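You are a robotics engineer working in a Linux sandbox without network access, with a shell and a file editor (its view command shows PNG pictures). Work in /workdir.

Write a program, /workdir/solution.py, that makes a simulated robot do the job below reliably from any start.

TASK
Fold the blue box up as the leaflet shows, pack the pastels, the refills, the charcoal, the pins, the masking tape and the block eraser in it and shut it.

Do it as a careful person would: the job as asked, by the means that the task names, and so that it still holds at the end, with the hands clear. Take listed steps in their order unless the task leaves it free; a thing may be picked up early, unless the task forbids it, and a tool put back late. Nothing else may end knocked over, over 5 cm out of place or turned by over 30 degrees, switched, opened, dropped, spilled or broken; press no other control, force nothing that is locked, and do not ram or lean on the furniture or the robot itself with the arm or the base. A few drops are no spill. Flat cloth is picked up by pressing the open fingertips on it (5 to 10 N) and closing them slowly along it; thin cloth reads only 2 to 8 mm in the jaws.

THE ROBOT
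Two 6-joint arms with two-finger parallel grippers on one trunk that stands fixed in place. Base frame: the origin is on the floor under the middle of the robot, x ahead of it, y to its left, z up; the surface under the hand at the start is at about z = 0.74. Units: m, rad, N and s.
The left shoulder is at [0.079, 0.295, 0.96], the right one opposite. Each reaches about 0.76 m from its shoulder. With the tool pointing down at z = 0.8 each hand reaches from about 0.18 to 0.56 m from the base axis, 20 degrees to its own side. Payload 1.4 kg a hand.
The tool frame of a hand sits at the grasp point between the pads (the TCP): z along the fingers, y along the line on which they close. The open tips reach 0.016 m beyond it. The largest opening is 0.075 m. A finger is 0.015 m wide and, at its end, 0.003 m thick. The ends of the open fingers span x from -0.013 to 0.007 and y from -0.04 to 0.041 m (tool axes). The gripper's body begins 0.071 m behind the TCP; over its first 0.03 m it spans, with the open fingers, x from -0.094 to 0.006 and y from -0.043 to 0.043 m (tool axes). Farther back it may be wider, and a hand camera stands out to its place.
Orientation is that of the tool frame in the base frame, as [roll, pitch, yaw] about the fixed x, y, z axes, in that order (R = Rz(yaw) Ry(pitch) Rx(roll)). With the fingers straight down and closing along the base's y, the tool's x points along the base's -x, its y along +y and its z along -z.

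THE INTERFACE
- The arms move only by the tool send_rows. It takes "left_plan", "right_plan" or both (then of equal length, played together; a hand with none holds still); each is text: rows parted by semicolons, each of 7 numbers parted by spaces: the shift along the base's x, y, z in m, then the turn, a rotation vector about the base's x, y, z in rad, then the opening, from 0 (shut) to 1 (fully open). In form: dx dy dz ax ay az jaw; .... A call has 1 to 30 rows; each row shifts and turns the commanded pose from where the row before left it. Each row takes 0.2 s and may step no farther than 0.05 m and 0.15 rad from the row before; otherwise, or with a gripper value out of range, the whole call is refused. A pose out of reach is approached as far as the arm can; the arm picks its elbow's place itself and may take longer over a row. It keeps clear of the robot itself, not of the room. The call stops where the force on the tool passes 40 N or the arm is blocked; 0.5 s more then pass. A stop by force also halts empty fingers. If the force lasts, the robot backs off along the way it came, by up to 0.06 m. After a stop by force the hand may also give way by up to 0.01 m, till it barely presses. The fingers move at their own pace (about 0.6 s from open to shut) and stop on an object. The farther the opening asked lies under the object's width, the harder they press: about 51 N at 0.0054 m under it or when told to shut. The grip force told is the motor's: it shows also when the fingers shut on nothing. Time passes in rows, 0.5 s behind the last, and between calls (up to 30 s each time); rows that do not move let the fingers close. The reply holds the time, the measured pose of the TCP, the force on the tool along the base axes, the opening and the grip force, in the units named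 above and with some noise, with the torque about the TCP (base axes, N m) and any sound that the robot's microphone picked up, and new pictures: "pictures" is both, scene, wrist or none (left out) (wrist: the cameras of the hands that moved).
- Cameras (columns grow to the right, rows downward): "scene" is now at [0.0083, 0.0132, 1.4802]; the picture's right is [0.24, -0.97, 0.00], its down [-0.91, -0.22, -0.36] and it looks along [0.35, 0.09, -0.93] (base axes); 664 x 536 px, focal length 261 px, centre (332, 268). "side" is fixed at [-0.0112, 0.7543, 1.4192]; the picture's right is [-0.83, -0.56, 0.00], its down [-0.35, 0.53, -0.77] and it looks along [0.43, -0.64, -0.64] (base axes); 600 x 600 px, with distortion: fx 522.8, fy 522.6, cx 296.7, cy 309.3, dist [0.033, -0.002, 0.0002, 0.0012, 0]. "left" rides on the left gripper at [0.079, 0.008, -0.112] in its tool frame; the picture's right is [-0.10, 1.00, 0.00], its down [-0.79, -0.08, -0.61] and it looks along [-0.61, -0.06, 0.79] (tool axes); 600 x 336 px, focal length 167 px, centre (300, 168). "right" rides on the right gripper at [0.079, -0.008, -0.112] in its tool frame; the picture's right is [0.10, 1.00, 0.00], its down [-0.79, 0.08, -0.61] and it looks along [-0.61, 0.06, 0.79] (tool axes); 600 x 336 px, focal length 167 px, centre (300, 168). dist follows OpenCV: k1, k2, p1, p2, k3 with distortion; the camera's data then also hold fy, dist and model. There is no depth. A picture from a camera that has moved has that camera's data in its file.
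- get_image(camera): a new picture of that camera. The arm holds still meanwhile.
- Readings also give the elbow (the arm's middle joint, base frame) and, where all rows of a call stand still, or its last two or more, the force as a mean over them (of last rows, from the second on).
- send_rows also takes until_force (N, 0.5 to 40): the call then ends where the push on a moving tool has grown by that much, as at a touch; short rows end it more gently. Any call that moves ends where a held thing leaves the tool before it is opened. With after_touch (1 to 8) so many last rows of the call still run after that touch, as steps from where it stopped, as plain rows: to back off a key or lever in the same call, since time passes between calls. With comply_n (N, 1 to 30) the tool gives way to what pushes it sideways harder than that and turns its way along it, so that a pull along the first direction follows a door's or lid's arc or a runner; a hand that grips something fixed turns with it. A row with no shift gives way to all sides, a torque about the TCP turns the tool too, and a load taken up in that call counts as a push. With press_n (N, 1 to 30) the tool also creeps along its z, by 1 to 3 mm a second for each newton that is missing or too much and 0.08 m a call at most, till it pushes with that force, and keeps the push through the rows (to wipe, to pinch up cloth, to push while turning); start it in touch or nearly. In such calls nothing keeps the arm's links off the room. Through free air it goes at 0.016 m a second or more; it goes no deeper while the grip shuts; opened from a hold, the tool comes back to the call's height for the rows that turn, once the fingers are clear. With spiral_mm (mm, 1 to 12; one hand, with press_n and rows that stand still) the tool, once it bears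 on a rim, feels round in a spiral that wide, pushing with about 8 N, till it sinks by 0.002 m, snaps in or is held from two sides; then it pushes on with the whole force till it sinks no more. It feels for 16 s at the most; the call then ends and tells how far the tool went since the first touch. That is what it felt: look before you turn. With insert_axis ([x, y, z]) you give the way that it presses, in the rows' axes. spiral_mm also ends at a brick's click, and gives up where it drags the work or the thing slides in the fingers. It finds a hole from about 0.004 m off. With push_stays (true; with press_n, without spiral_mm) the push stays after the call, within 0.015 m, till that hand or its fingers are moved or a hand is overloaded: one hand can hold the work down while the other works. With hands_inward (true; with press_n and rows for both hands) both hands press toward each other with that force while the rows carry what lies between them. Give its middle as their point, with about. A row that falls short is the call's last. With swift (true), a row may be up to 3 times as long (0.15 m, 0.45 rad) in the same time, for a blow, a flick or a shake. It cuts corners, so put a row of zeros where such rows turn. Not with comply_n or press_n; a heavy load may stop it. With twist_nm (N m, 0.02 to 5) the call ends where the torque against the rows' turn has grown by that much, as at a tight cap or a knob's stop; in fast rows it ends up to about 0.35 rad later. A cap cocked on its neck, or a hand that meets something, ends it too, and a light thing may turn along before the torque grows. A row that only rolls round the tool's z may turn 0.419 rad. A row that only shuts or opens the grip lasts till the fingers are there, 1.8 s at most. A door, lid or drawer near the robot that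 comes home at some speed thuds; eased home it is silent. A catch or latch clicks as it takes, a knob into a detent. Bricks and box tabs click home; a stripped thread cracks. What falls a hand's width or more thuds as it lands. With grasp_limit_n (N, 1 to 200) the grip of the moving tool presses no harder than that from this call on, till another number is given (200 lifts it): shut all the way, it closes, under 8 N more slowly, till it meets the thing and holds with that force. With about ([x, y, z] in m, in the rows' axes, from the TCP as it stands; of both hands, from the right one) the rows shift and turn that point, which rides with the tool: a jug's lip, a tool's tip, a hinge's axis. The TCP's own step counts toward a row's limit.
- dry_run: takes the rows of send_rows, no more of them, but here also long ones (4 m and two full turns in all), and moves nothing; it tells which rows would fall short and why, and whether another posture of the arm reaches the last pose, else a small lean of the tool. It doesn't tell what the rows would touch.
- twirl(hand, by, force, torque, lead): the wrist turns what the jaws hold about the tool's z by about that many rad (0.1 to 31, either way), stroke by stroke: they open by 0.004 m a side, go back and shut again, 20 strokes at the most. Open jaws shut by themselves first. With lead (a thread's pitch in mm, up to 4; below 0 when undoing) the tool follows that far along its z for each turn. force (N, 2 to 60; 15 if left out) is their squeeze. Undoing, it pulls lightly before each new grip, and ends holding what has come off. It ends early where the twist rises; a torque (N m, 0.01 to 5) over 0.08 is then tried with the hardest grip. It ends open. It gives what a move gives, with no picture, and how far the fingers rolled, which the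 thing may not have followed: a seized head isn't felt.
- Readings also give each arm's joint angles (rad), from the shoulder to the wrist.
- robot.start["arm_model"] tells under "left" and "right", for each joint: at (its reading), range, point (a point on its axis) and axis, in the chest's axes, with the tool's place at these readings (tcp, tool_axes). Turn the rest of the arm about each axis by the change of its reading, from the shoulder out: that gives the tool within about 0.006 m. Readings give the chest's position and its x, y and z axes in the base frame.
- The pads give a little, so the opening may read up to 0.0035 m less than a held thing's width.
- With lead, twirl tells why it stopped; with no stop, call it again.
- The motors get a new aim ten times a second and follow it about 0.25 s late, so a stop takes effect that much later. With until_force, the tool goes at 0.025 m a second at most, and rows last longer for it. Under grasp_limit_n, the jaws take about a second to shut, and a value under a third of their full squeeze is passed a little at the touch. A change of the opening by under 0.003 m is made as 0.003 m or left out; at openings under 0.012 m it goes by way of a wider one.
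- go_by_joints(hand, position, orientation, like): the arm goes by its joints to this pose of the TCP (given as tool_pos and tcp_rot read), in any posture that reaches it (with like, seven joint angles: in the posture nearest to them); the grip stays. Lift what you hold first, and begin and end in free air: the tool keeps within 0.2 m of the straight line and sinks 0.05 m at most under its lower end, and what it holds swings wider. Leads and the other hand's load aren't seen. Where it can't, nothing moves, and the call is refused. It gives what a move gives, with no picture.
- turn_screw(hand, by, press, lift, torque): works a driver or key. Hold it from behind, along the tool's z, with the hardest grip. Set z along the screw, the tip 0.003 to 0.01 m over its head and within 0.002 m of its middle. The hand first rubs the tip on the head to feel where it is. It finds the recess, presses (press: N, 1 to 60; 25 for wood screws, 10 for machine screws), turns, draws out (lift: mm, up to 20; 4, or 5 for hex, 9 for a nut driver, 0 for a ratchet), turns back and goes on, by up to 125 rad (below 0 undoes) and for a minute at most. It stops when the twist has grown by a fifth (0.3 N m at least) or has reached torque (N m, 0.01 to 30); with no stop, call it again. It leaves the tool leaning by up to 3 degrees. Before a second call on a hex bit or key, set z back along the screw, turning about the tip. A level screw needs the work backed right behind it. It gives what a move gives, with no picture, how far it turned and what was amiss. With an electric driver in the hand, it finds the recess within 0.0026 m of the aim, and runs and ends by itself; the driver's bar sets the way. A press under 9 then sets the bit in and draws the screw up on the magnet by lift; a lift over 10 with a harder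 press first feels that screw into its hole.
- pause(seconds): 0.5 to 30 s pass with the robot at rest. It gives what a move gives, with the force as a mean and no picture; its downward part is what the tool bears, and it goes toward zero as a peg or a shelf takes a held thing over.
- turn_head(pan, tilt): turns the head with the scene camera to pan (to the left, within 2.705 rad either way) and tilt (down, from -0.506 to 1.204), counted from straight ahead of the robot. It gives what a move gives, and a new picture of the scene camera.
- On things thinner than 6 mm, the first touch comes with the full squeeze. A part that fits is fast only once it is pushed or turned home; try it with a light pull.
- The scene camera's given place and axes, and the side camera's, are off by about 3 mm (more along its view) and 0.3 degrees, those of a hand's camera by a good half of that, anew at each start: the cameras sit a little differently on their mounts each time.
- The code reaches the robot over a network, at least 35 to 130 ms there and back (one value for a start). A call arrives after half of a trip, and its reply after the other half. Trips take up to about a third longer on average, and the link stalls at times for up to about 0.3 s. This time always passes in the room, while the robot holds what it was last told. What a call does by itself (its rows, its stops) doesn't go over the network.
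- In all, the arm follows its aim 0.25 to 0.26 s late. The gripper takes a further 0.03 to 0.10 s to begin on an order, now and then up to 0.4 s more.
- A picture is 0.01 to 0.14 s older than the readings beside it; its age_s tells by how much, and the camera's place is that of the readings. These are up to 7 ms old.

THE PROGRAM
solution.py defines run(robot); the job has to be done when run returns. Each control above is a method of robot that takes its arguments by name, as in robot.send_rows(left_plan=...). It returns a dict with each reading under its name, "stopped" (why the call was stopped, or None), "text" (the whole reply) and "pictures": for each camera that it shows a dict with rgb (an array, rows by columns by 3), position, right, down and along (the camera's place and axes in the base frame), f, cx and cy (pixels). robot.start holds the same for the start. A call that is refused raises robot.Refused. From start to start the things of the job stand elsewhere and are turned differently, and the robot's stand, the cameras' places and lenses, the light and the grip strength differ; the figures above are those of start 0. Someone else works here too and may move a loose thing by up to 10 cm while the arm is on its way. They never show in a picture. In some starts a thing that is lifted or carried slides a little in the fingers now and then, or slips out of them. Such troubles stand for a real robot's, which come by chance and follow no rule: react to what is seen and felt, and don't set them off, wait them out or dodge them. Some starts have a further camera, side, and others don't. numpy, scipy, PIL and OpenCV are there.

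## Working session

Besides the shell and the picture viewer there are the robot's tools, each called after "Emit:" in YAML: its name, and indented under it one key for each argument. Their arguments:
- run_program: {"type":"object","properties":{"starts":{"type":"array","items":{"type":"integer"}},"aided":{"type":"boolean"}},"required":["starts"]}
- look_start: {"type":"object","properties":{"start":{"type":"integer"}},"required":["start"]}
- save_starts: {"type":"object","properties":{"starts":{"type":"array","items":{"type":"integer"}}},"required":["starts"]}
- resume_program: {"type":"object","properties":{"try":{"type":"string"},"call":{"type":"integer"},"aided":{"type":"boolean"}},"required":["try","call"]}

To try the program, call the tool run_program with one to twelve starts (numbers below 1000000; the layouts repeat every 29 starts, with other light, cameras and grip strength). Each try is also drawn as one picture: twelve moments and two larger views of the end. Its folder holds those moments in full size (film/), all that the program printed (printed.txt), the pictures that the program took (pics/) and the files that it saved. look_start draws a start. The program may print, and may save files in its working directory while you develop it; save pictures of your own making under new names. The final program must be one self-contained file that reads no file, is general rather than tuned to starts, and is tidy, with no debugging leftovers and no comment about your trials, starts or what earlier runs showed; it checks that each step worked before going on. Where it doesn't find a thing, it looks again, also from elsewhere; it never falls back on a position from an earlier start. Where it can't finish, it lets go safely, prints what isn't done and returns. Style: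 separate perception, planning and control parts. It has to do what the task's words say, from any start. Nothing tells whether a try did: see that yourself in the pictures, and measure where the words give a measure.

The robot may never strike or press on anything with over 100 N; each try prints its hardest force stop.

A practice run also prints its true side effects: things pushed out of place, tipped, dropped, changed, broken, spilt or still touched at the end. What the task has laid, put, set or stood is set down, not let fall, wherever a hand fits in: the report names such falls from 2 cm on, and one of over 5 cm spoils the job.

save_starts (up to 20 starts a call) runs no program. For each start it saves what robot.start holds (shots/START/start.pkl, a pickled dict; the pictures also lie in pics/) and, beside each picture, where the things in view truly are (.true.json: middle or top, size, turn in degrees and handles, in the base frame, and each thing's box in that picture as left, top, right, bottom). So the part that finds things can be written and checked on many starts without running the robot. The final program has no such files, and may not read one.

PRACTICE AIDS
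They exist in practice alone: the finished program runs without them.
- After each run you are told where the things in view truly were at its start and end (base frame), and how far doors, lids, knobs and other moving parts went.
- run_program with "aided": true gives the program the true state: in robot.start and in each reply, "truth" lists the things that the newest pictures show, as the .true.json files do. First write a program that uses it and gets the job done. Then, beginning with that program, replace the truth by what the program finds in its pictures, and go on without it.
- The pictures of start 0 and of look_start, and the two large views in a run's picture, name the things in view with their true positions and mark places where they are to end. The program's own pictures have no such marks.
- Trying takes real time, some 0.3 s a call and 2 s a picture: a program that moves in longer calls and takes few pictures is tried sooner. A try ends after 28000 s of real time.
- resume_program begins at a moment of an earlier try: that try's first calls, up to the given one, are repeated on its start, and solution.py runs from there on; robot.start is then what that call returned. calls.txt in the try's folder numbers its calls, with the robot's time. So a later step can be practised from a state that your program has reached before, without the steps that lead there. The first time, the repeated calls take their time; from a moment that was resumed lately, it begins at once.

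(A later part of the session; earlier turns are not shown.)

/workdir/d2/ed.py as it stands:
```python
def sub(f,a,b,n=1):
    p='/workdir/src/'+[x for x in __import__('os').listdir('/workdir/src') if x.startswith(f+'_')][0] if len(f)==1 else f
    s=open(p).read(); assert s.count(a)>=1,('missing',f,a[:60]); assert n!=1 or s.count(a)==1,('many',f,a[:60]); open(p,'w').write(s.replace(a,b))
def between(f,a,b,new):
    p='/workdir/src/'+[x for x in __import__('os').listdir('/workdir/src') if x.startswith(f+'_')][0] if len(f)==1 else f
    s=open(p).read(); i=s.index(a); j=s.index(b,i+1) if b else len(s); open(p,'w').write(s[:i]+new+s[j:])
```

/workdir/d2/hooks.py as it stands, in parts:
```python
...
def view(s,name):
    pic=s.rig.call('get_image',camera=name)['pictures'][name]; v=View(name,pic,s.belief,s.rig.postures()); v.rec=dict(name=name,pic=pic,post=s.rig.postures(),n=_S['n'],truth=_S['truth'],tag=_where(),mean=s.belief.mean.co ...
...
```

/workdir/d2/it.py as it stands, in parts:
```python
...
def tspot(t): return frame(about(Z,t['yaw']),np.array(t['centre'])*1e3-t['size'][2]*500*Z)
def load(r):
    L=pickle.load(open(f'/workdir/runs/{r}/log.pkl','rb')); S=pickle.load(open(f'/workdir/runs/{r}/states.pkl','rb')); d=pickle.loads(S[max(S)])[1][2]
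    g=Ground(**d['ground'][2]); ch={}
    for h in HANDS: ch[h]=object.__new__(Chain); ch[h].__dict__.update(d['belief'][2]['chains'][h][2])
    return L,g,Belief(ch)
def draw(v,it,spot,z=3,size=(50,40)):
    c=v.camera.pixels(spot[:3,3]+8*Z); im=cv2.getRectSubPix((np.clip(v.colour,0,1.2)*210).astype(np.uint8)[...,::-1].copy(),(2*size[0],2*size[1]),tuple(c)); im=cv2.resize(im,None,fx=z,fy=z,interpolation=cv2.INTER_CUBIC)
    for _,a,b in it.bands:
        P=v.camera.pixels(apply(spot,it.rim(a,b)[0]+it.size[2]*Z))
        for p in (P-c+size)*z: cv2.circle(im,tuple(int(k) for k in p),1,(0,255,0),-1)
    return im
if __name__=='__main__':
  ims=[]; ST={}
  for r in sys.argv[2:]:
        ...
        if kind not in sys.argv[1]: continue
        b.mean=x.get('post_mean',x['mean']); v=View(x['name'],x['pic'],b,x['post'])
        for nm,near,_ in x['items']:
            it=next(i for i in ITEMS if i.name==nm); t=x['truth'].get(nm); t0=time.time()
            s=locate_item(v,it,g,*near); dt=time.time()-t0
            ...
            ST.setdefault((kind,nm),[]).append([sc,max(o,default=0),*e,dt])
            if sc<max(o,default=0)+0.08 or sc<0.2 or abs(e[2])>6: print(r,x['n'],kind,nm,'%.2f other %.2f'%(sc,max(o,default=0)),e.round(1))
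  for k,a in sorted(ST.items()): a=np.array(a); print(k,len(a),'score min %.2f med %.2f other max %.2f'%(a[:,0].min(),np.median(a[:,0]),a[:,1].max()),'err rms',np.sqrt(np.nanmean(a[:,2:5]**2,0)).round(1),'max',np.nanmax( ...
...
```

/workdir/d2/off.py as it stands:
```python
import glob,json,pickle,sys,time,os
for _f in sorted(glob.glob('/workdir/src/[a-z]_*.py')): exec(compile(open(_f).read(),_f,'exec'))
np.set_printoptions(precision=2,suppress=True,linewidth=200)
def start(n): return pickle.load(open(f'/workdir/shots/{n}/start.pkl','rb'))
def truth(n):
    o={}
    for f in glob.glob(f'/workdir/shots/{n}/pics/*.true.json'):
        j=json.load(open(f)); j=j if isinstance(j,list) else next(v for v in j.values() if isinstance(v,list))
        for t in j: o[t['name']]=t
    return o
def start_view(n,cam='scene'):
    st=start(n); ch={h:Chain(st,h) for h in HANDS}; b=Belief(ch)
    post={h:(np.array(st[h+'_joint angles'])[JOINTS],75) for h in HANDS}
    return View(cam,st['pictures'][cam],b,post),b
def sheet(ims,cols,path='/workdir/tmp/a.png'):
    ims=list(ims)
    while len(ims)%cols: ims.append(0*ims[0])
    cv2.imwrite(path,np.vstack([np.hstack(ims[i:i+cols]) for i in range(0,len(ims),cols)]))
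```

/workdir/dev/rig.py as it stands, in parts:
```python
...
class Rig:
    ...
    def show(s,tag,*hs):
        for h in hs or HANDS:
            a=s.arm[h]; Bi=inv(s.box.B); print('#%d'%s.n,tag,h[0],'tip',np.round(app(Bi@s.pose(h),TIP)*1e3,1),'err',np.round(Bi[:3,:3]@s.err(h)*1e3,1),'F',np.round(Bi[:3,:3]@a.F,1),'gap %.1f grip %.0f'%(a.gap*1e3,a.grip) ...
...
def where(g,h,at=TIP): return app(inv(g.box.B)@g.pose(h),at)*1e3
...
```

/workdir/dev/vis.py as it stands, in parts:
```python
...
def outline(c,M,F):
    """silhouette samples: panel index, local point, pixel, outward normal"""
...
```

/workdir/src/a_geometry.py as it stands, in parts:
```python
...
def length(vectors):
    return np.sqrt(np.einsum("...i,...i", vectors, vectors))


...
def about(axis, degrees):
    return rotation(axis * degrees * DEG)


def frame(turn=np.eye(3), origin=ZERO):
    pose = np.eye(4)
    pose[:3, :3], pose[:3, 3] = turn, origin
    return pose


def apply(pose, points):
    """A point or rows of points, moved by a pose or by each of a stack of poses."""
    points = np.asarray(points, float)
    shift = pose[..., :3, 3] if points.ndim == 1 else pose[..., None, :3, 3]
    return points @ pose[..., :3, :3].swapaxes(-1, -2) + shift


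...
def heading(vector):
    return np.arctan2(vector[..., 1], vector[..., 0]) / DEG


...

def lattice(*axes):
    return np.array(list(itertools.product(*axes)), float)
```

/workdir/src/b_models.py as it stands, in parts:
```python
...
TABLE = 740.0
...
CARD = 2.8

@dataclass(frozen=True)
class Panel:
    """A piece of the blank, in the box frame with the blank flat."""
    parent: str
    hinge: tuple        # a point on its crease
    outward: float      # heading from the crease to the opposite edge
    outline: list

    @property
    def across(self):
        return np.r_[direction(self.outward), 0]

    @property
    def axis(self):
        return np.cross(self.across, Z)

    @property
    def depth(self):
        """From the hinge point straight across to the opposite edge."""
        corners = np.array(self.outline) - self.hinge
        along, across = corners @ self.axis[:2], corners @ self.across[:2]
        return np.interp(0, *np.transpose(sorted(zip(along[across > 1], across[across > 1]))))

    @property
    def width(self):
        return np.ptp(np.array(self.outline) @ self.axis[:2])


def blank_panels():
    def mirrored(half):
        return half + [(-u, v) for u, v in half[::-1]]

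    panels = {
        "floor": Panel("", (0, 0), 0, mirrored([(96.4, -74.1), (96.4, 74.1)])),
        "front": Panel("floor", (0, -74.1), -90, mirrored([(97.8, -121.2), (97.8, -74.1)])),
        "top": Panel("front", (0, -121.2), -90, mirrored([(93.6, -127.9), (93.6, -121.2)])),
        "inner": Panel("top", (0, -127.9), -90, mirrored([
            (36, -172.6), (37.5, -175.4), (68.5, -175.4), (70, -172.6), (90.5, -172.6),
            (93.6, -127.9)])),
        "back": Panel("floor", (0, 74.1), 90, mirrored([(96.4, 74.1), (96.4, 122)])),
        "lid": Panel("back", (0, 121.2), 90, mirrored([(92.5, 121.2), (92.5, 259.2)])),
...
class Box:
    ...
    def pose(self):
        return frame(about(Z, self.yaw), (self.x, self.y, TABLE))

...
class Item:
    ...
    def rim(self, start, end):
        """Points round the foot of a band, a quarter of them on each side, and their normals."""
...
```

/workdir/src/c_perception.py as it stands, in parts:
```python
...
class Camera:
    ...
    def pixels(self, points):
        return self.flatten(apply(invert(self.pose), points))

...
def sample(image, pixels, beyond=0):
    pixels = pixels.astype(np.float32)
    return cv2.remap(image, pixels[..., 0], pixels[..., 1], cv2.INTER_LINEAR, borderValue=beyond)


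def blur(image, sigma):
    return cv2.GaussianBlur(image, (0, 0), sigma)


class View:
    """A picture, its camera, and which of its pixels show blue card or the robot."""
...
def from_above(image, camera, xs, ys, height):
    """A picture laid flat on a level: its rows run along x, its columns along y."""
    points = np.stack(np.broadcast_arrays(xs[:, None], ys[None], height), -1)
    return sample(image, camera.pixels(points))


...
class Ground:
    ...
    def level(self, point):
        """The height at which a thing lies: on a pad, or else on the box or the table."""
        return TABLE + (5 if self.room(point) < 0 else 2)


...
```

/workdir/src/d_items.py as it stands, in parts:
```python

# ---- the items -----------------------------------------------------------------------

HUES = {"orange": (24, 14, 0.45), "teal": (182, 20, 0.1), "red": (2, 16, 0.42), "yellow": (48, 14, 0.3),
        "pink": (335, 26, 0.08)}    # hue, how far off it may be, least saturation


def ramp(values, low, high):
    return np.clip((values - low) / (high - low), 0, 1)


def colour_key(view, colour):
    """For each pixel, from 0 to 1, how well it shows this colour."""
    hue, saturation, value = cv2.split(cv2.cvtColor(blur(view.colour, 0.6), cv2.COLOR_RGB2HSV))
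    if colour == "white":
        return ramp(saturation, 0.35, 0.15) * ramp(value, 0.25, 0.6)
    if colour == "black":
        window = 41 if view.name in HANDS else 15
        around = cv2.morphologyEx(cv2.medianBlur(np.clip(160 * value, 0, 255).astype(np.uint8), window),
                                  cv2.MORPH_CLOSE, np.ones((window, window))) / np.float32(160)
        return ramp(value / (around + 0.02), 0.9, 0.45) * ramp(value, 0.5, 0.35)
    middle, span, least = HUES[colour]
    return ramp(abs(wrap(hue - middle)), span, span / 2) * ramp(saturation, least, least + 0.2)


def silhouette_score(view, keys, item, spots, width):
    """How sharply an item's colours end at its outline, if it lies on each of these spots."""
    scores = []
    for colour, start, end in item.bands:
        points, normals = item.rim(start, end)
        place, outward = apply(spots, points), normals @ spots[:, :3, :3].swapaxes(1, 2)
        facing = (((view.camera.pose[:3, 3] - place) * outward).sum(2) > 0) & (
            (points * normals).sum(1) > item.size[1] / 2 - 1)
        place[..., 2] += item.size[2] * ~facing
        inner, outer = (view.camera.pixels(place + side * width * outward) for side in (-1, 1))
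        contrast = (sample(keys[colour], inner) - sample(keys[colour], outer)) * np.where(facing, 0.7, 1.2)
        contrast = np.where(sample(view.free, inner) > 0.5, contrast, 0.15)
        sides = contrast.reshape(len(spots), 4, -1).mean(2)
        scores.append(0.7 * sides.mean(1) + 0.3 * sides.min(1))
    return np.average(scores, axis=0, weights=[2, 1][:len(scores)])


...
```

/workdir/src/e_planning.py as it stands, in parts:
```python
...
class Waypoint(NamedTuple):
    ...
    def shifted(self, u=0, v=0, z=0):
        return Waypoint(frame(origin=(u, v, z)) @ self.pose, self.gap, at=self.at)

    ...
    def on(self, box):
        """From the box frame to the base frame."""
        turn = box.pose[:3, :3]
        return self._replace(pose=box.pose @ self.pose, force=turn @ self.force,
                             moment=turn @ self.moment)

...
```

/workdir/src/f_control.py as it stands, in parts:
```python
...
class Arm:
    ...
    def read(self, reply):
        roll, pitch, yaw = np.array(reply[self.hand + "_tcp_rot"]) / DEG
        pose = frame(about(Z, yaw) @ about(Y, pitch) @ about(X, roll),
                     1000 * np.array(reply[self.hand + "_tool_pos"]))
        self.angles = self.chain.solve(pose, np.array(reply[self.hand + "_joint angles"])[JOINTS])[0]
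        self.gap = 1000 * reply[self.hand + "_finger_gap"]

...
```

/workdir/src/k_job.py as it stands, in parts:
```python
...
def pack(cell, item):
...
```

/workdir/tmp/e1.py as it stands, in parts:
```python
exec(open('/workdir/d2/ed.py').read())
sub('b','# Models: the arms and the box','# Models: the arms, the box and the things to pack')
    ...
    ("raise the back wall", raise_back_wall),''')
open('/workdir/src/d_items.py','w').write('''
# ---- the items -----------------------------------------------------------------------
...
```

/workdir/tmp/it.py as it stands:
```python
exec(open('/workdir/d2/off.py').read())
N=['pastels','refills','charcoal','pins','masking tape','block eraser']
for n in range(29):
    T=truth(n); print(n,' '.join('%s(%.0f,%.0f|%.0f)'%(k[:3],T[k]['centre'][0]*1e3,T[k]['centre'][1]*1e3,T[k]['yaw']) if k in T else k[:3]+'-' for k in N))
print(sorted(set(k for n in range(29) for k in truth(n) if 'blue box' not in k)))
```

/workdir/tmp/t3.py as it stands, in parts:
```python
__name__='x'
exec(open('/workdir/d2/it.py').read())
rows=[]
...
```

View /workdir/tmp/a.png

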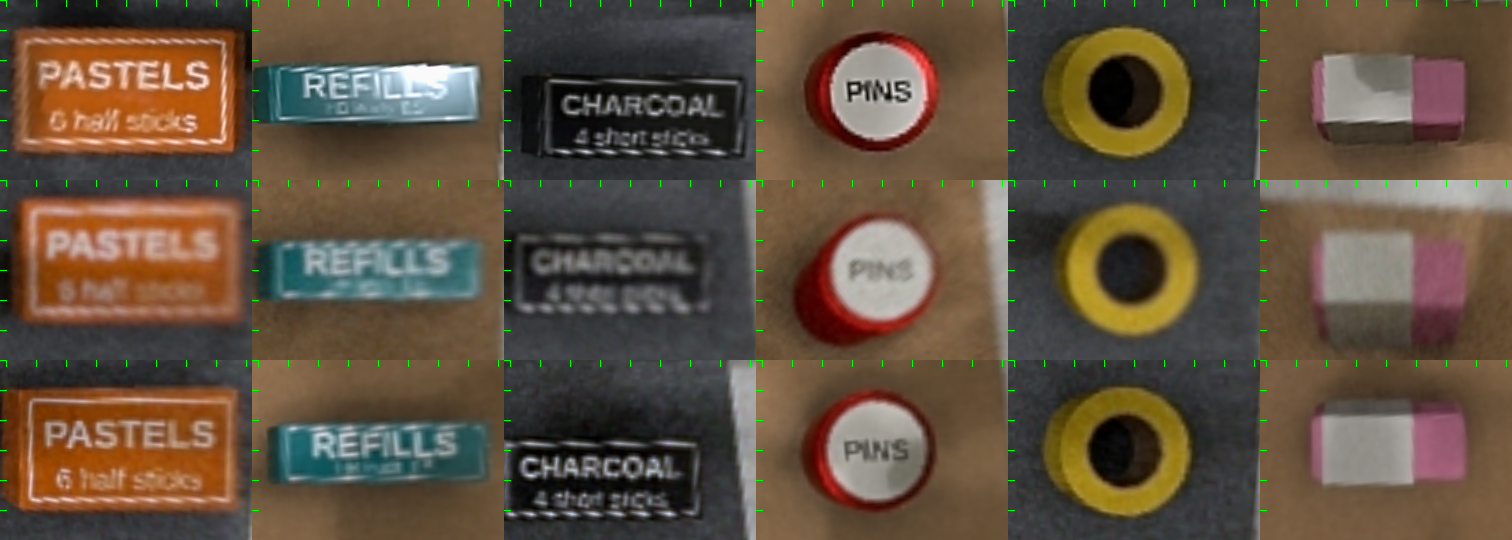

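```bash
cd /workdir; export OMP_NUM_THREADS=1; cat > tmp/e2.py <<'E'
exec(open('/workdir/d2/ed.py').read())
between('b','@dataclass(frozen=True)\nclass Item:',None,'''@dataclass(frozen=True)
class Item:
    """A thing to pack.  Its spot is the pose of the middle of its underside, x along its length."""
    name: str
    size: tuple         # length, width, height
    slot: tuple         # where it goes on the floor of the box, its length along u
    colour: tuple       # against the white of the table
    pattern: str        # of its top: "print", "label", "core" or "sleeve"

    @property
    def round(self):
        return self.size[0] == self.size[1]

    @property
    def home(self):
        return frame(origin=(*self.slot, CARD))

    def outside(self, x, y):
        """How far points lie outside its outline."""
        if self.round:
            return np.hypot(x, y) - self.size[0] / 2
        return np.maximum(abs(x) - self.size[0] / 2, abs(y) - self.size[1] / 2)

    def paint(self, x, y):
        """The colours of its top."""
        off, across = self.outside(x, y), y / self.size[1]
        if self.pattern == "print":     # a thin border and two lines of text
            ink = 0.75 * ramp(abs(off + 1.8), 1, 0) + (abs(x) < 0.37 * self.size[0]) * (
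                0.45 * (abs(across - 0.125) < 4.3 / self.size[1]) + 0.18 * (abs(across + 0.29) < 0.09))
        else:
            ink = ramp({"label": off + 3.7, "core": off + 8.5, "sleeve": abs(x + 6.5) - 15}[self.pattern], 0.5, -0.5)
        return self.colour + ink[..., None] * ((0.2 if self.pattern == "core" else 1.05) - np.array(self.colour))


# The slots leave room for the fingers, and along the walls for the lid's wings and flap.
ITEMS = [
    Item("pastels", (72, 40, 17), (-46, 26), (1.0, 0.48, 0.1), "print"),
    Item("refills", (70, 20, 16), (42, -16), (0.18, 0.6, 0.62), "print"),
    Item("charcoal", (68, 28, 16), (-44, -27), (0.13, 0.13, 0.13), "print"),
    Item("pins", (40, 40, 17), (62, 25), (0.8, 0.14, 0.12), "label"),
    Item("masking tape", (41, 41, 18), (16, 35), (1.0, 0.85, 0.2), "core"),
    Item("block eraser", (52, 22, 16), (42, -43), (1.0, 0.56, 0.72), "sleeve")]
''')
sub('a','''def lattice(*axes):''','''def ramp(values, start, end):
    """0 up to the start, 1 from the end on."""
    return np.clip((values - start) / (end - start), 0, 1)


def lattice(*axes):''')
open('/workdir/src/d_items.py','w').write('''
# ---- the items -----------------------------------------------------------------------

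ITEM_REACH = 54     # from the middle of a template to its border


def item_template(item, yaw, foot, sigma, step):
    """An item on a map at the height of its top, where its foot shows shifted.

    For each pixel: the item's share of it, the light that comes from the item, and a weight.
    """
    grid = np.mgrid[-ITEM_REACH:ITEM_REACH + 1, -ITEM_REACH:ITEM_REACH + 1].astype(np.float32)
    turn = about(Z, -yaw)[:2, :2]
    x, y = np.tensordot(turn, grid, 1)
    off = np.array([item.outside(x - dx, y - dy) for dx, dy in np.linspace(0, turn @ foot, 4)])
    top, whole = (ramp(distance, 0.5, -0.5)[..., None] for distance in (off[0], off.min(0)))
    light = top * item.paint(x, y) + (whole - top) * 0.55 * np.array(item.colour)
    weight = np.maximum(ramp(off[0], 3, 0), 0.4 * ramp(off.min(0), 8, 5))
    layers = blur(np.dstack([whole, light]).astype(np.float32), sigma)[::step, ::step]
    return layers[..., :1], layers[..., 1:], weight[::step, ::step, None]


def match_item(view, item, centre, level, reach, step, yaws):
    """The best (score, spot) within reach of a centre.

    The score is the share of what stands out from the background that the item accounts for.
    """
    height = level + item.size[2]
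    xs, ys = np.array(centre)[:, None] + np.arange(-reach - ITEM_REACH, reach + ITEM_REACH + 1, step)
    ray = np.r_[centre, height] - view.camera.pose[:3, 3]
    foot, sigma = ray[:2] * item.size[2] / (ray[2] - item.size[2]), 0.9 * length(ray) / view.camera.focal
    seen = from_above(view.colour, view.camera, xs, ys, height)
    free = from_above(view.free, view.camera, xs, ys, height)[..., None]
    ground = cv2.medianBlur(np.clip(160 * seen, 0, 255).astype(np.uint8), 90 // step | 1) / np.float32(160)
    rest = seen - ground
    products = np.dstack([(a * b).sum(2) for a, b in ((rest, rest), (rest, ground), (ground, ground))])

    def total(image, kernel):
        return cv2.matchTemplate(image * free, kernel.astype(np.float32), cv2.TM_CCORR)

    best = 0, None
    for yaw in yaws:
        share, light, weight = item_template(item, yaw, foot, sigma, step)
        bare = total(products[..., :1], weight)
        cleared = bare + total(products[..., 1:], weight * np.dstack([2 * share, share ** 2]))
        cross = total(rest, weight * light) + total(ground, weight * share * light)
        own = total(1, weight * (light ** 2).sum(2, keepdims=True))
        gain = np.clip(cross / np.maximum(own, 1e-3), 0.55, 1.35)
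        score = (bare - cleared + 2 * gain * cross - gain ** 2 * own) / (bare + 0.004 * weight.sum())
        row, column = np.unravel_index(score.argmax(), score.shape)
        if score.max() > best[0]:
            x, y = centre + step * np.array([row, column]) - reach
            best = score.max(), frame(about(Z, yaw), (x, y, level))
    return best


def locate_item(view, item, ground, near=None):
    """The spot of an item, anywhere on the table or near an expected one; None if it doesn't show."""
    centres = lattice((340, 620), range(-560, 561, 280)) if near is None else [near[:2, 3]]
    yaws = [0] if item.round else range(0, 360, 15)
    rough = [match_item(view, item, centre, TABLE + 4, 141, 3, yaws) for centre in centres]
    fits = []
    for _, spot in sorted((fit for fit in rough if fit[0] > 0), key=lambda fit: -fit[0])[:3]:
        yaws = [0] if item.round else heading(spot[:2, 0]) + lattice((0, 180), range(-10, 11, 2)).sum(1)
        fits.append(match_item(view, item, spot[:2, 3], ground.level(spot[:2, 3]), 9, 1, yaws))
    view.fits = [fit for fit in fits if fit[0]]
    score, spot = max(fits, key=lambda fit: fit[0], default=(0, None))
    return spot if score > 0.3 else None
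''')
s=open('/workdir/d2/it.py').read()
s=s.replace("""    for _,a,b in it.bands:
        P=v.camera.pixels(apply(spot,it.rim(a,b)[0]+it.size[2]*Z))
        for p in (P-c+size)*z: cv2.circle(im,tuple(int(k) for k in p),1,(0,255,0),-1)""","""    G=lattice(np.arange(-40,41,2.),np.arange(-22,23,1.)); G=G[abs(it.outside(*G.T))<0.6]
    for p in (v.camera.pixels(apply(spot,np.c_[G,0*G[:,0]+it.size[2]]))-c+size)*z: im[int(p[1])%len(im),int(p[0])%im.shape[1]]=(0,255,0)""")
s=s.replace("if sc<max(o,default=0)+0.08 or sc<0.2 or abs(e[2])>6: print(","if (sc<max(o,default=0)+0.1 or sc<0.35 or abs(e[2])>8) and (r,kind,nm) not in SAID: SAID.add((r,kind,nm)); print(").replace("ims=[]; ST={}","ims=[]; ST={}; SAID=set()")
s=s.replace("            it=next(i for i in ITEMS if i.name==nm); t=x['truth'].get(nm); t0","            if kind=='scene' and len([1 for k in DONE if k[:2]==(r,nm)])>=1: continue\n            DONE.append((r,nm) if kind=='scene' else ()); it=next(i for i in ITEMS if i.name==nm); t=x['truth'].get(nm); t0").replace("SAID=set()","SAID=set(); DONE=[]")
open('/workdir/d2/it.py','w').write(s)
E
python3 tmp/e2.py; python3 d2/it.py scene,fetch,stow 081_start14 081_start15 081_start27 081_start5
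```

```text
081_start14 16 scene refills 0.79 other 0.79 [-3.  2. -1.]
081_start14 16 scene charcoal 0.00 other 0.78 [nan nan nan]
081_start14 16 scene pins 0.79 other 0.74 [-4.  3.  0.]
081_start14 16 scene block eraser 0.86 other 0.81 [-4.  4. -0.]
081_start14 18 fetch pastels 0.00 other 0.54 [nan nan nan]
081_start14 36 fetch refills 0.00 other 0.63 [nan nan nan]
081_start14 47 stow refills 0.00 other 0.60 [nan nan nan]
081_start14 67 fetch charcoal 0.00 other 0.68 [nan nan nan]
081_start14 79 stow charcoal 0.00 other 0.10 [nan nan nan]
081_start14 156 stow masking tape 0.00 other 0.49 [nan nan nan]
081_start14 161 fetch block eraser 0.00 other 0.83 [nan nan nan]
081_start14 210 stow block eraser 0.00 other 0.83 [nan nan nan]
081_start15 16 scene refills 0.85 other 0.91 [ 3.  5. -1.]
081_start15 16 scene charcoal 0.00 other 0.80 [nan nan nan]
081_start15 16 scene masking tape 0.80 other 0.71 [-2.  6.  0.]
081_start15 16 scene block eraser 0.91 other 0.81 [ 6.  4. -2.]
081_start15 35 fetch refills 0.00 other 0.58 [nan nan nan]
081_start15 46 stow refills 0.00 other 0.84 [nan nan nan]
081_start15 51 fetch charcoal 0.00 other 0.44 [nan nan nan]
081_start15 72 stow charcoal 0.00 other 0.25 [nan nan nan]
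081_start15 152 fetch block eraser 0.00 other 0.79 [nan nan nan]
081_start27 16 scene refills 0.00 other 0.88 [nan nan nan]
081_start27 16 scene charcoal 0.00 other 0.82 [nan nan nan]
081_start27 16 scene pins 0.74 other 0.65 [ 4. -2.  0.]
081_start27 16 scene masking tape 0.69 other 0.67 [2. 1. 0.]
081_start27 16 scene block eraser 0.89 other 0.80 [ 4. -2. -1.]
081_start27 34 fetch refills 0.00 other 0.69 [nan nan nan]
081_start27 47 stow refills 0.00 other 0.82 [nan nan nan]
081_start27 52 fetch charcoal 0.00 other 0.43 [nan nan nan]
081_start27 63 stow charcoal 0.00 other 0.49 [nan nan nan]
081_start27 100 fetch block eraser 0.00 other 0.82 [nan nan nan]
081_start5 16 scene pastels 0.51 other 0.44 [-1.  1.  1.]
081_start5 16 scene refills 0.00 other 0.86 [nan nan nan]
081_start5 16 scene charcoal 0.00 other 0.80 [nan nan nan]
081_start5 16 scene pins 0.76 other 0.72 [3. 0. 0.]
081_start5 18 fetch pastels 0.00 other 0.46 [nan nan nan]
081_start5 35 fetch refills 0.00 other 0.53 [nan nan nan]
081_start5 48 stow refills 0.00 other 0.69 [nan nan nan]
081_start5 67 fetch charcoal 0.00 other 0.34 [nan nan nan]
081_start5 79 stow charcoal 0.00 other 0.21 [nan nan nan]
081_start5 129 stow block eraser 0.00 other 0.81 [nan nan nan]
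('fetch', 'block eraser') 9 score min 0.00 med 0.00 other max 0.87 err rms [6.5 1.6 1.6] max [9. 2. 2.] 0.36s
('fetch', 'charcoal') 7 score min 0.00 med 0.00 other max 0.68 err rms [nan nan nan] max [nan nan nan] 0.36s
('fetch', 'masking tape') 6 score min 0.68 med 0.81 other max 0.00 err rms [3.8 3.8 0. ] max [7. 7. 0.] 0.02s
('fetch', 'pastels') 4 score min 0.00 med 0.30 other max 0.54 err rms [2.8 3.6 1. ] max [4. 5. 1.] 0.36s
('fetch', 'pins') 5 score min 0.71 med 0.74 other max 0.00 err rms [4.3 2.6 0. ] max [7. 4. 0.] 0.02s
('fetch', 'refills') 6 score min 0.00 med 0.00 other max 0.82 err rms [nan nan nan] max [nan nan nan] 0.36s
('scene', 'block eraser') 4 score min 0.86 med 0.90 other max 0.81 err rms [4.2 3.  1.2] max [6. 4. 2.] 2.37s
('scene', 'charcoal') 4 score min 0.00 med 0.00 other max 0.82 err rms [nan nan nan] max [nan nan nan] 2.40s
('scene', 'masking tape') 4 score min 0.69 med 0.80 other max 0.71 err rms [4.2 3.4 0. ] max [8. 6. 0.] 0.14s
('scene', 'pastels') 4 score min 0.51 med 0.64 other max 0.54 err rms [5.3 0.9 0.9] max [10.  1.  1.] 2.38s
('scene', 'pins') 4 score min 0.74 med 0.78 other max 0.74 err rms [3.5 2.7 0. ] max [4. 4. 0.] 0.15s
('scene', 'refills') 4 score min 0.00 med 0.40 other max 0.91 err rms [3.  3.8 1. ] max [3. 5. 1.] 2.39s
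('stow', 'block eraser') 7 score min 0.00 med 0.88 other max 0.84 err rms [0.7 2.3 2.5] max [1.4 2.8 3.9] 0.36s
('stow', 'charcoal') 6 score min 0.00 med 0.00 other max 0.49 err rms [nan nan nan] max [nan nan nan] 0.36s
('stow', 'masking tape') 6 score min 0.00 med 0.75 other max 0.49 err rms [1.9 0.6 0. ] max [2.6 1.1 0. ] 0.02s
('stow', 'pastels') 4 score min 0.76 med 0.79 other max 0.00 err rms [0.8 0.3 0.4] max [1.5 0.6 0.6] 0.36s
('stow', 'pins') 5 score min 0.81 med 0.85 other max 0.00 err rms [1.6 1.5 0. ] max [2.3 2.4 0. ] 0.02s
('stow', 'refills') 5 score min 0.00 med 0.00 other max 0.84 err rms [nan nan nan] max [nan nan nan] 0.35s/workdir/d2/it.py:36: RuntimeWarning: Mean of empty slice
  for k,a in sorted(ST.items()): a=np.array(a); print(k,len(a),'score min %.2f med %.2f other max %.2f'%(a[:,0].min(),np.median(a[:,0]),a[:,1].max()),'err rms',np.sqrt(np.nanmean(a[:,2:5]**2,0)).round(1),'max',np.nanmax(abs(a[:,2:5]),0).round(1),'%.2fs'%a[:,5].mean())
/workdir/d2/it.py:36: RuntimeWarning: All-NaN slice encountered
  for k,a in sorted(ST.items()): a=np.array(a); print(k,len(a),'score min %.2f med %.2f other max %.2f'%(a[:,0].min(),np.median(a[:,0]),a[:,1].max()),'err rms',np.sqrt(np.nanmean(a[:,2:5]**2,0)).round(1),'max',np.nanmax(abs(a[:,2:5]),0).round(1),'%.2fs'%a[:,5].mean())
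```

```bash
cd /workdir; export OMP_NUM_THREADS=1; cat > tmp/t4.py <<'E'
__name__='x'
exec(open('/workdir/d2/it.py').read())
ims=[]
for r in('081_start14','081_start27'):
    L,g,b=load(r); done=set()
    for x in L:
        if 'items' not in x: continue
        b.mean=x.get('post_mean',x['mean']); v=View(x['name'],x['pic'],b,x['post'])
        for nm,near,_ in x['items']:
            k=(nm,x['name']=='scene')
            if k in done or nm in('masking tape',) or x['tag'].startswith('stow'): continue
            done.add(k); it=next(i for i in ITEMS if i.name==nm); T=tspot(x['truth'][nm]); s=locate_item(v,it,g,*near)
            tr=match_item(v,it,T[:2,3],745,15,1,[0] if it.round else heading(T[:2,0])+np.arange(-4,5,2))
            if s is not None and length(s[:2,3]-T[:2,3])>18:
                im=draw(v,it,s,2); cv2.putText(im,'%s %.2f true %.2f'%(nm[:5],max(f[0] for f in v.fits),tr[0]),(2,12),0,0.45,(0,255,255)); ims.append(im)
sheet(ims,6)
E
python3 tmp/t4.py
```

```text
(no output)
```

View /workdir/tmp/a.png

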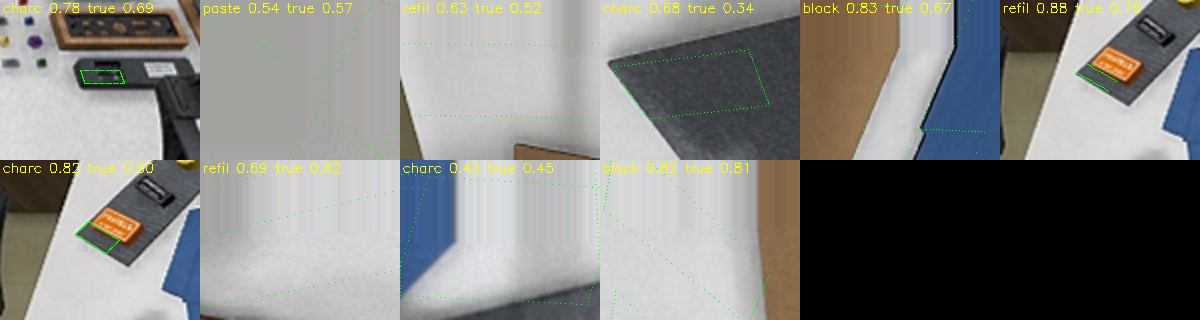

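```bash
cd /workdir; export OMP_NUM_THREADS=1; cat > tmp/e3.py <<'E'
exec(open('/workdir/d2/ed.py').read())
between('d','def item_template(','def locate_item(','''def item_template(item, yaw, foot, sigma, step):
    """An item on a map at the height of its top, where its foot shows shifted.

    For each pixel: the light from the item, the share of the ground, and two weights: one for
    the match, one for the band that tells the ground's colour.
    """
    grid = np.mgrid[-ITEM_REACH:ITEM_REACH + 1, -ITEM_REACH:ITEM_REACH + 1].astype(np.float32)
    turn = about(Z, -yaw)[:2, :2].astype(np.float32)
    x, y = np.tensordot(turn, grid, 1)
    off = np.array([item.outside(x - dx, y - dy) for dx, dy in np.linspace(0, turn @ foot, 4)])[..., None]
    top, whole = off[0], off.min(0)
    light = np.where(top < 0, item.paint(x, y), 0.55 * np.array(item.colour)) * (whole < 0)
    layers = blur(np.dstack([light, whole >= 0]).astype(np.float32), sigma)[::step, ::step]
    weight = (0.85 * ramp(top, 2, -1) + 0.15 * ramp(whole, 8, 5))[::step, ::step]
    band = ramp(abs(whole - 5), 3, 1)[::step, ::step]
    return layers[..., :3], layers[..., 3:], weight / weight.sum(), band / band.sum()


def match_item(view, item, centre, level, reach, step, yaws):
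    """The best (score, spot) within reach of a centre; 1 would be a perfect likeness."""
    height = level + item.size[2]
    xs, ys = np.array(centre)[:, None] + np.arange(-reach - ITEM_REACH, reach + ITEM_REACH + 1)
    ray = np.r_[centre, height] - view.camera.pose[:3, 3]
    foot = ray[:2] * item.size[2] / (ray[2] - item.size[2])
    sigma = np.hypot(1.5, 0.9 * length(ray) / view.camera.focal)
    seen, free = (blur(from_above(image, view.camera, xs, ys, height), 1.5)[::step, ::step]
                  for image in (view.colour, view.free))

    def mean(image, kernel):
        layers = np.atleast_3d(image).swapaxes(0, 2)
        kernels = np.broadcast_to(kernel.astype(np.float32).swapaxes(0, 2), (len(layers), *kernel.shape[:2]))
        return np.array([cv2.matchTemplate(a, b, cv2.TM_CCORR) for a, b in zip(layers, kernels)]).swapaxes(0, 2)

    best = 0, None
    for yaw in yaws:
        light, open_, weight, band = item_template(item, yaw, foot, sigma, step)
        ground, power = mean(seen, band), mean(length(seen) ** 2, weight)[..., 0]
        bare = power + (ground * (ground * (weight * open_ ** 2).sum() - 2 * mean(seen, weight * open_))).sum(2)
        cross = (mean(seen, weight * light) - ground * (weight * open_ * light).sum((0, 1))).sum(2)
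        own = (weight * light ** 2).sum()
        gain = np.clip(cross / own, 0.5, 1.4)
        misfit = bare - 2 * gain * cross + gain ** 2 * own
        variance = power - length(mean(seen, weight)) ** 2
        score = (variance - misfit) / (variance + 0.002) * ramp(mean(free, weight)[..., 0], 0.4, 0.8)
        if score.max() > best[0]:
            x, y = centre + step * np.array(np.unravel_index(score.argmax(), score.shape)) - reach
            best = score.max(), frame(about(Z, yaw), (x, y, level))
    return best


''')
E
python3 tmp/e3.py; python3 -W ignore d2/it.py scene,fetch,stow 081_start14 081_start15 081_start27 081_start5 | tail -45
```

```text
081_start14 79 stow charcoal 0.00 other 0.00 [nan nan nan]
081_start14 82 fetch charcoal 0.00 other 0.16 [nan nan nan]
081_start14 156 stow masking tape 0.18 other 0.00 [ 7.4 -0.7  0. ]
081_start15 16 scene charcoal 0.00 other 0.41 [nan nan nan]
081_start15 30 stow pastels 0.24 other 0.00 [-0.1 -0.1 -0.6]
081_start15 51 fetch charcoal 0.00 other 0.18 [nan nan nan]
081_start15 72 stow charcoal 0.00 other 0.14 [nan nan nan]
081_start27 16 scene charcoal 0.00 other 0.39 [nan nan nan]
081_start27 29 stow pastels 0.26 other 0.00 [-0.  -0.3  0.2]
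081_start27 52 fetch charcoal 0.00 other 0.23 [nan nan nan]
081_start27 63 stow charcoal 0.00 other 0.19 [nan nan nan]
081_start5 79 stow charcoal 0.00 other 0.23 [nan nan nan]
('fetch', 'block eraser') 9 score min 0.75 med 0.86 other max 0.00 err rms [7.1 3.  2.5] max [10.  4.  4.] 0.33s
('fetch', 'charcoal') 7 score min 0.00 med 0.00 other max 0.23 err rms [1.9 3.9 0.6] max [3. 5. 1.] 0.33s
('fetch', 'masking tape') 6 score min 0.68 med 0.80 other max 0.00 err rms [3.8 3.8 0. ] max [7. 7. 0.] 0.03s
('fetch', 'pastels') 4 score min 0.42 med 0.55 other max 0.00 err rms [2.3 3.2 0.9] max [4. 6. 1.] 0.33s
('fetch', 'pins') 5 score min 0.73 med 0.80 other max 0.00 err rms [4.2 2.6 0. ] max [7. 4. 0.] 0.03s
('fetch', 'refills') 6 score min 0.39 med 0.43 other max 0.00 err rms [2.5 2.6 0.6] max [4. 5. 1.] 0.33s
('scene', 'block eraser') 4 score min 0.86 med 0.89 other max 0.56 err rms [4.2 2.7 0.7] max [6. 4. 1.] 1.71s
('scene', 'charcoal') 4 score min 0.00 med 0.29 other max 0.41 err rms [6.4 2.8 0.7] max [9. 4. 1.] 1.70s
('scene', 'masking tape') 4 score min 0.69 med 0.76 other max 0.19 err rms [4.3 3.9 0. ] max [8. 7. 0.] 0.17s
('scene', 'pastels') 4 score min 0.57 med 0.60 other max 0.08 err rms [5.2 1.9 1.7] max [10.  3.  3.] 1.63s
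('scene', 'pins') 4 score min 0.72 med 0.73 other max 0.61 err rms [3.2 2.9 0. ] max [4. 4. 0.] 0.18s
('scene', 'refills') 4 score min 0.73 med 0.74 other max 0.52 err rms [2.4 3.1 0.7] max [3. 5. 1.] 1.70s
('stow', 'block eraser') 7 score min 0.75 med 0.89 other max 0.00 err rms [1.  2.5 2.4] max [2.2 3.7 3.9] 0.33s
('stow', 'charcoal') 6 score min 0.00 med 0.00 other max 0.23 err rms [nan nan nan] max [nan nan nan] 0.33s
('stow', 'masking tape') 6 score min 0.18 med 0.75 other max 0.00 err rms [3.5 0.4 0. ] max [7.4 0.7 0. ] 0.03s
('stow', 'pastels') 4 score min 0.24 med 0.33 other max 0.00 err rms [0.8 0.3 0.4] max [1.5 0.6 0.6] 0.33s
('stow', 'pins') 5 score min 0.79 med 0.85 other max 0.00 err rms [1.6 1.9 0. ] max [2.3 3.4 0. ] 0.03s
('stow', 'refills') 5 score min 0.44 med 0.51 other max 0.00 err rms [2.5 0.7 1.1] max [4.1 1.2 1.6] 0.33s
```

```bash
cd /workdir; export OMP_NUM_THREADS=1; cat > tmp/t5.py <<'E'
__name__='x'
exec(open('/workdir/d2/it.py').read())
ims=[]; C={}
for r in('081_start14','081_start15','081_start27','081_start5'):
    L,g,b=load(r); done=set()
    for x in L:
        if 'items' not in x: continue
        b.mean=x.get('post_mean',x['mean']); v=View(x['name'],x['pic'],b,x['post'])
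        for nm,near,_ in x['items']:
            kind='scene' if x['name']=='scene' else x['tag'][:4]
            if (nm,kind) in done or nm not in x['truth']: continue
            done.add((nm,kind)); it=next(i for i in ITEMS if i.name==nm); T=tspot(x['truth'][nm]); yaw=heading(T[:2,0]); h=T[2,3]+it.size[2]
            ray=np.r_[T[:2,3],h]-v.camera.pose[:3,3]; foot=ray[:2]*it.size[2]/(ray[2]-it.size[2]); sg=np.hypot(1.5,0.9*length(ray)/v.camera.focal)
            light,op,w,band=item_template(it,yaw,foot,sg,1)
            xs,ys=T[:2,3:]+np.arange(-66,67); seen=blur(from_above(v.colour,v.camera,xs,ys,h),1.5)
            top=(w[...,0]>0.7*w.max()).astype(np.float32)
            sc=cv2.matchTemplate(seen,(light+op*np.float32(np.median(seen,(0,1)))).astype(np.float32),cv2.TM_CCOEFF_NORMED,mask=(w[...,0]/w.max()).astype(np.float32)); i,j=np.unravel_index(np.nanargmax(sc),sc.shape); P=seen[i:i+109,j:j+109]
            B=(P*band).sum((0,1)); M=light+op*B
            ink=item_template(replace(it,colour=(0,0,0)),yaw,foot,sg,1)[0][...,0]; base=item_template(replace(it,colour=(1,1,1)),yaw,foot,sg,1)[0][...,0]-ink
            m=top>0; A=np.c_[base[m],ink[m]]; co=np.linalg.lstsq(A,(P-op*B)[m],rcond=None)[0]; C.setdefault((nm,kind),[]).append(co.ravel())
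            if nm=='charcoal': ims.append(cv2.resize((np.clip(np.vstack([P,M]),0,1)**0.7*255).astype(np.uint8)[...,::-1],None,fx=1.2,fy=1.2))
sheet(ims,12)
for k,c in sorted(C.items()): print(k,np.median(c,0).round(2),np.std(c,0).round(2)[[0,3]])
E
python3 -W ignore tmp/t5.py
```

```text
('block eraser', 'fetc') [0.75 0.46 0.54 0.73 0.72 0.68] [0.06 0.04]
('block eraser', 'scene') [1.1  0.71 0.85 1.17 1.17 1.17] [0.01 0.01]
('block eraser', 'stow') [0.91 0.56 0.69 0.88 0.87 0.84] [0.04 0.06]
('charcoal', 'fetc') [0.17 0.16 0.17 0.79 0.79 0.79] [0.04 0.06]
('charcoal', 'scene') [0.14 0.13 0.14 1.22 1.23 1.29] [0.05 0.16]
('charcoal', 'stow') [0.22 0.22 0.24 0.71 0.68 0.64] [0.08 0.07]
('masking tape', 'fetc') [0.74 0.61 0.14 0.41 0.26 0.24] [0.09 0.2 ]
('masking tape', 'scene') [ 1.32  1.15  0.54  0.44  0.1  -0.15] [0.03 0.35]
('masking tape', 'stow') [0.78 0.65 0.17 0.34 0.23 0.44] [0.06 0.13]
('pastels', 'fetc') [0.78 0.43 0.18 0.98 0.94 1.02] [0.03 0.15]
('pastels', 'scene') [1.02 0.56 0.23 1.56 1.28 1.08] [0.08 0.24]
('pastels', 'stow') [0.82 0.46 0.24 0.91 0.85 0.89] [0.06 0.08]
('pins', 'fetc') [0.62 0.19 0.15 0.74 0.72 0.69] [0.05 0.06]
('pins', 'scene') [0.86 0.4  0.36 1.11 1.1  1.09] [0.01 0.02]
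('pins', 'stow') [0.54 0.19 0.2  0.86 0.85 0.83] [0.1  0.04]
('refills', 'fetc') [0.22 0.45 0.45 1.06 0.98 1.01] [0.07 0.28]
('refills', 'scene') [0.22 0.55 0.57 1.24 1.44 1.54] [0.05 0.12]
('refills', 'stow') [0.18 0.45 0.48 0.9  0.8  0.78] [0.02 0.13]
```

View /workdir/tmp/a.png

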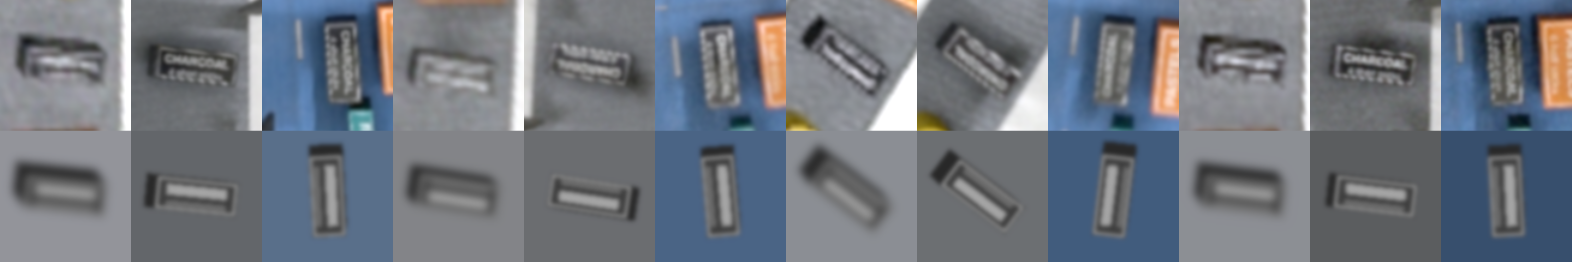

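```bash
cd /workdir; export OMP_NUM_THREADS=1; cat > tmp/t5.py <<'E'
__name__='x'
exec(open('/workdir/d2/it.py').read())
C={}; AV={}
for r in('081_start14','081_start15','081_start27','081_start5'):
    L,g,b=load(r); done=set()
    for x in L:
        if 'items' not in x: continue
        b.mean=x.get('post_mean',x['mean']); v=View(x['name'],x['pic'],b,x['post'])
        for nm,near,_ in x['items']:
            kind='scene' if x['name']=='scene' else x['tag'][:4]
            if (nm,kind) in done or nm not in x['truth']: continue
            done.add((nm,kind)); it=next(i for i in ITEMS if i.name==nm); T=tspot(x['truth'][nm]); yaw=heading(T[:2,0]); h=T[2,3]+it.size[2]
            ray=np.r_[T[:2,3],h]-v.camera.pose[:3,3]; foot=ray[:2]*it.size[2]/(ray[2]-it.size[2]); sg=np.hypot(1.5,0.7*length(ray)/v.camera.focal)
            light,op,w,band=item_template(it,yaw,foot,sg,1)
            xs,ys=T[:2,3:]+np.arange(-66,67); raw=from_above(v.colour,v.camera,xs,ys,h); seen=blur(raw,1.5)
            sc=cv2.matchTemplate(seen,(light+op*np.float32(np.median(seen,(0,1)))).astype(np.float32),cv2.TM_CCOEFF_NORMED,mask=(w[...,0]/w.max()).astype(np.float32)); i,j=np.unravel_index(np.nanargmax(sc),sc.shape)
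            T[:2,3]+=(i-12,j-12)
            G=np.stack(np.broadcast_arrays(np.arange(-40,41.)[None],np.arange(-24,25.)[:,None],it.size[2]),-1)
            AV.setdefault((nm,kind=='scene'),[]).append(sample(v.colour**2,v.camera.pixels(apply(T,G))))
np.set_printoptions(linewidth=250)
for it in ITEMS:
    for sc in(False,True):
        A=np.array(AV[it.name,sc]); m=A.mean(0); W=int(it.size[1]//2); Lh=int(it.size[0]//2)
        if it.pattern=='print':
            ch=2 if it.name=='pastels' else 0
            print(it.name,sc,'across',(100*m[24-W:25+W:(2 if W>10 else 1),22:59,ch].mean(1)).round().astype(int))
            if not sc: print('   along',(100*m[25:30,40-Lh:41+Lh:2,ch].mean(0)).round().astype(int))
            print('   mean',np.sqrt(m[24-W+2:23+W,42-Lh:39+Lh].mean((0,1))),'darkest',np.sqrt(np.median(np.percentile(A[:,24-W+2:23+W,42-Lh:39+Lh],8,axis=(1,2)),0)))
        else: print(it.name,sc,[np.sqrt(m[22:27,40+k].mean(0)).round(2).tolist() for k in {'label':(11,18),'core':(0,16),'sleeve':(-6,17)}[it.pattern]])
E
python3 -W ignore tmp/t5.py
```

```text
pastels False across [ 8 16 21  6 14 15 11  2  1  1  9 33 29 28 33 11  2  4 32 11  6]
   along [ 7 18 14  7 30 35 25 21 38 35 37 32 21 35 40 43 14 16 31 10 25 43 37 30 24 43 27 21 21 39 45 51 15  7 27 15  7]
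   mean [0.85 0.55 0.4 ] darkest [0.67 0.36 0.07]
pastels True across [14 20 21 17 18 18 11  5  4  7 17 30 33 33 25 13 10 16 25 22  9]
   mean [1.08 0.68 0.42] darkest [0.97 0.51 0.18]
refills False across [ 9 23 23 17 16 17 16 12 19 36 37 33 36 36 35 42 47 43 42 22 12]
   along [ 3  8  9 14  9 18 30 50 41 40 34 49 36 27 35 40 34 30 32 39 41 25 33 49 38 29 38 45 48 37 20 11  6 10 15 17]
   mean [0.5  0.63 0.66] darkest [0.2  0.42 0.42]
refills True across [23 25 27 28 27 25 24 26 30 35 40 42 43 44 45 45 44 41 36 30 24]
   mean [0.55 0.81 0.84] darkest [0.34 0.63 0.64]
charcoal False across [ 7 26 12 14 13  3  2 14 27 23 21  5 11 11  6]
   along [ 4 12  8  5 19 23 20 18 28 25 26 22 28 27 19 26 31 19 25 19 22 26 22 23 25 28 31 26 27 18  8  4  6 10  5]
   mean [0.35 0.36 0.37] darkest [0.11 0.13 0.13]
charcoal True across [16 19 21 27 20  8 10 26 43 44 27 13 14 15 12]
   mean [0.44 0.44 0.46] darkest [0.21 0.2  0.21]
pins False [[0.8199999928474426, 0.8100000023841858, 0.7799999713897705], [0.5099999904632568, 0.3199999928474426, 0.28999999165534973]]
pins True [[1.090000033378601, 1.059999942779541, 1.0399999618530273], [0.7799999713897705, 0.6399999856948853, 0.5899999737739563]]
masking tape False [[0.07000000029802322, 0.07999999821186066, 0.10000000149011612], [0.7200000286102295, 0.6000000238418579, 0.12999999523162842]]
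masking tape True [[0.1899999976158142, 0.14000000059604645, 0.09000000357627869], [1.1100000143051147, 0.9599999785423279, 0.46000000834465027]]
block eraser False [[0.8299999833106995, 0.8199999928474426, 0.7900000214576721], [0.8500000238418579, 0.5199999809265137, 0.6399999856948853]]
block eraser True [[1.159999966621399, 1.149999976158142, 1.1399999856948853], [1.1200000047683716, 0.699999988079071, 0.8700000047683716]]
```

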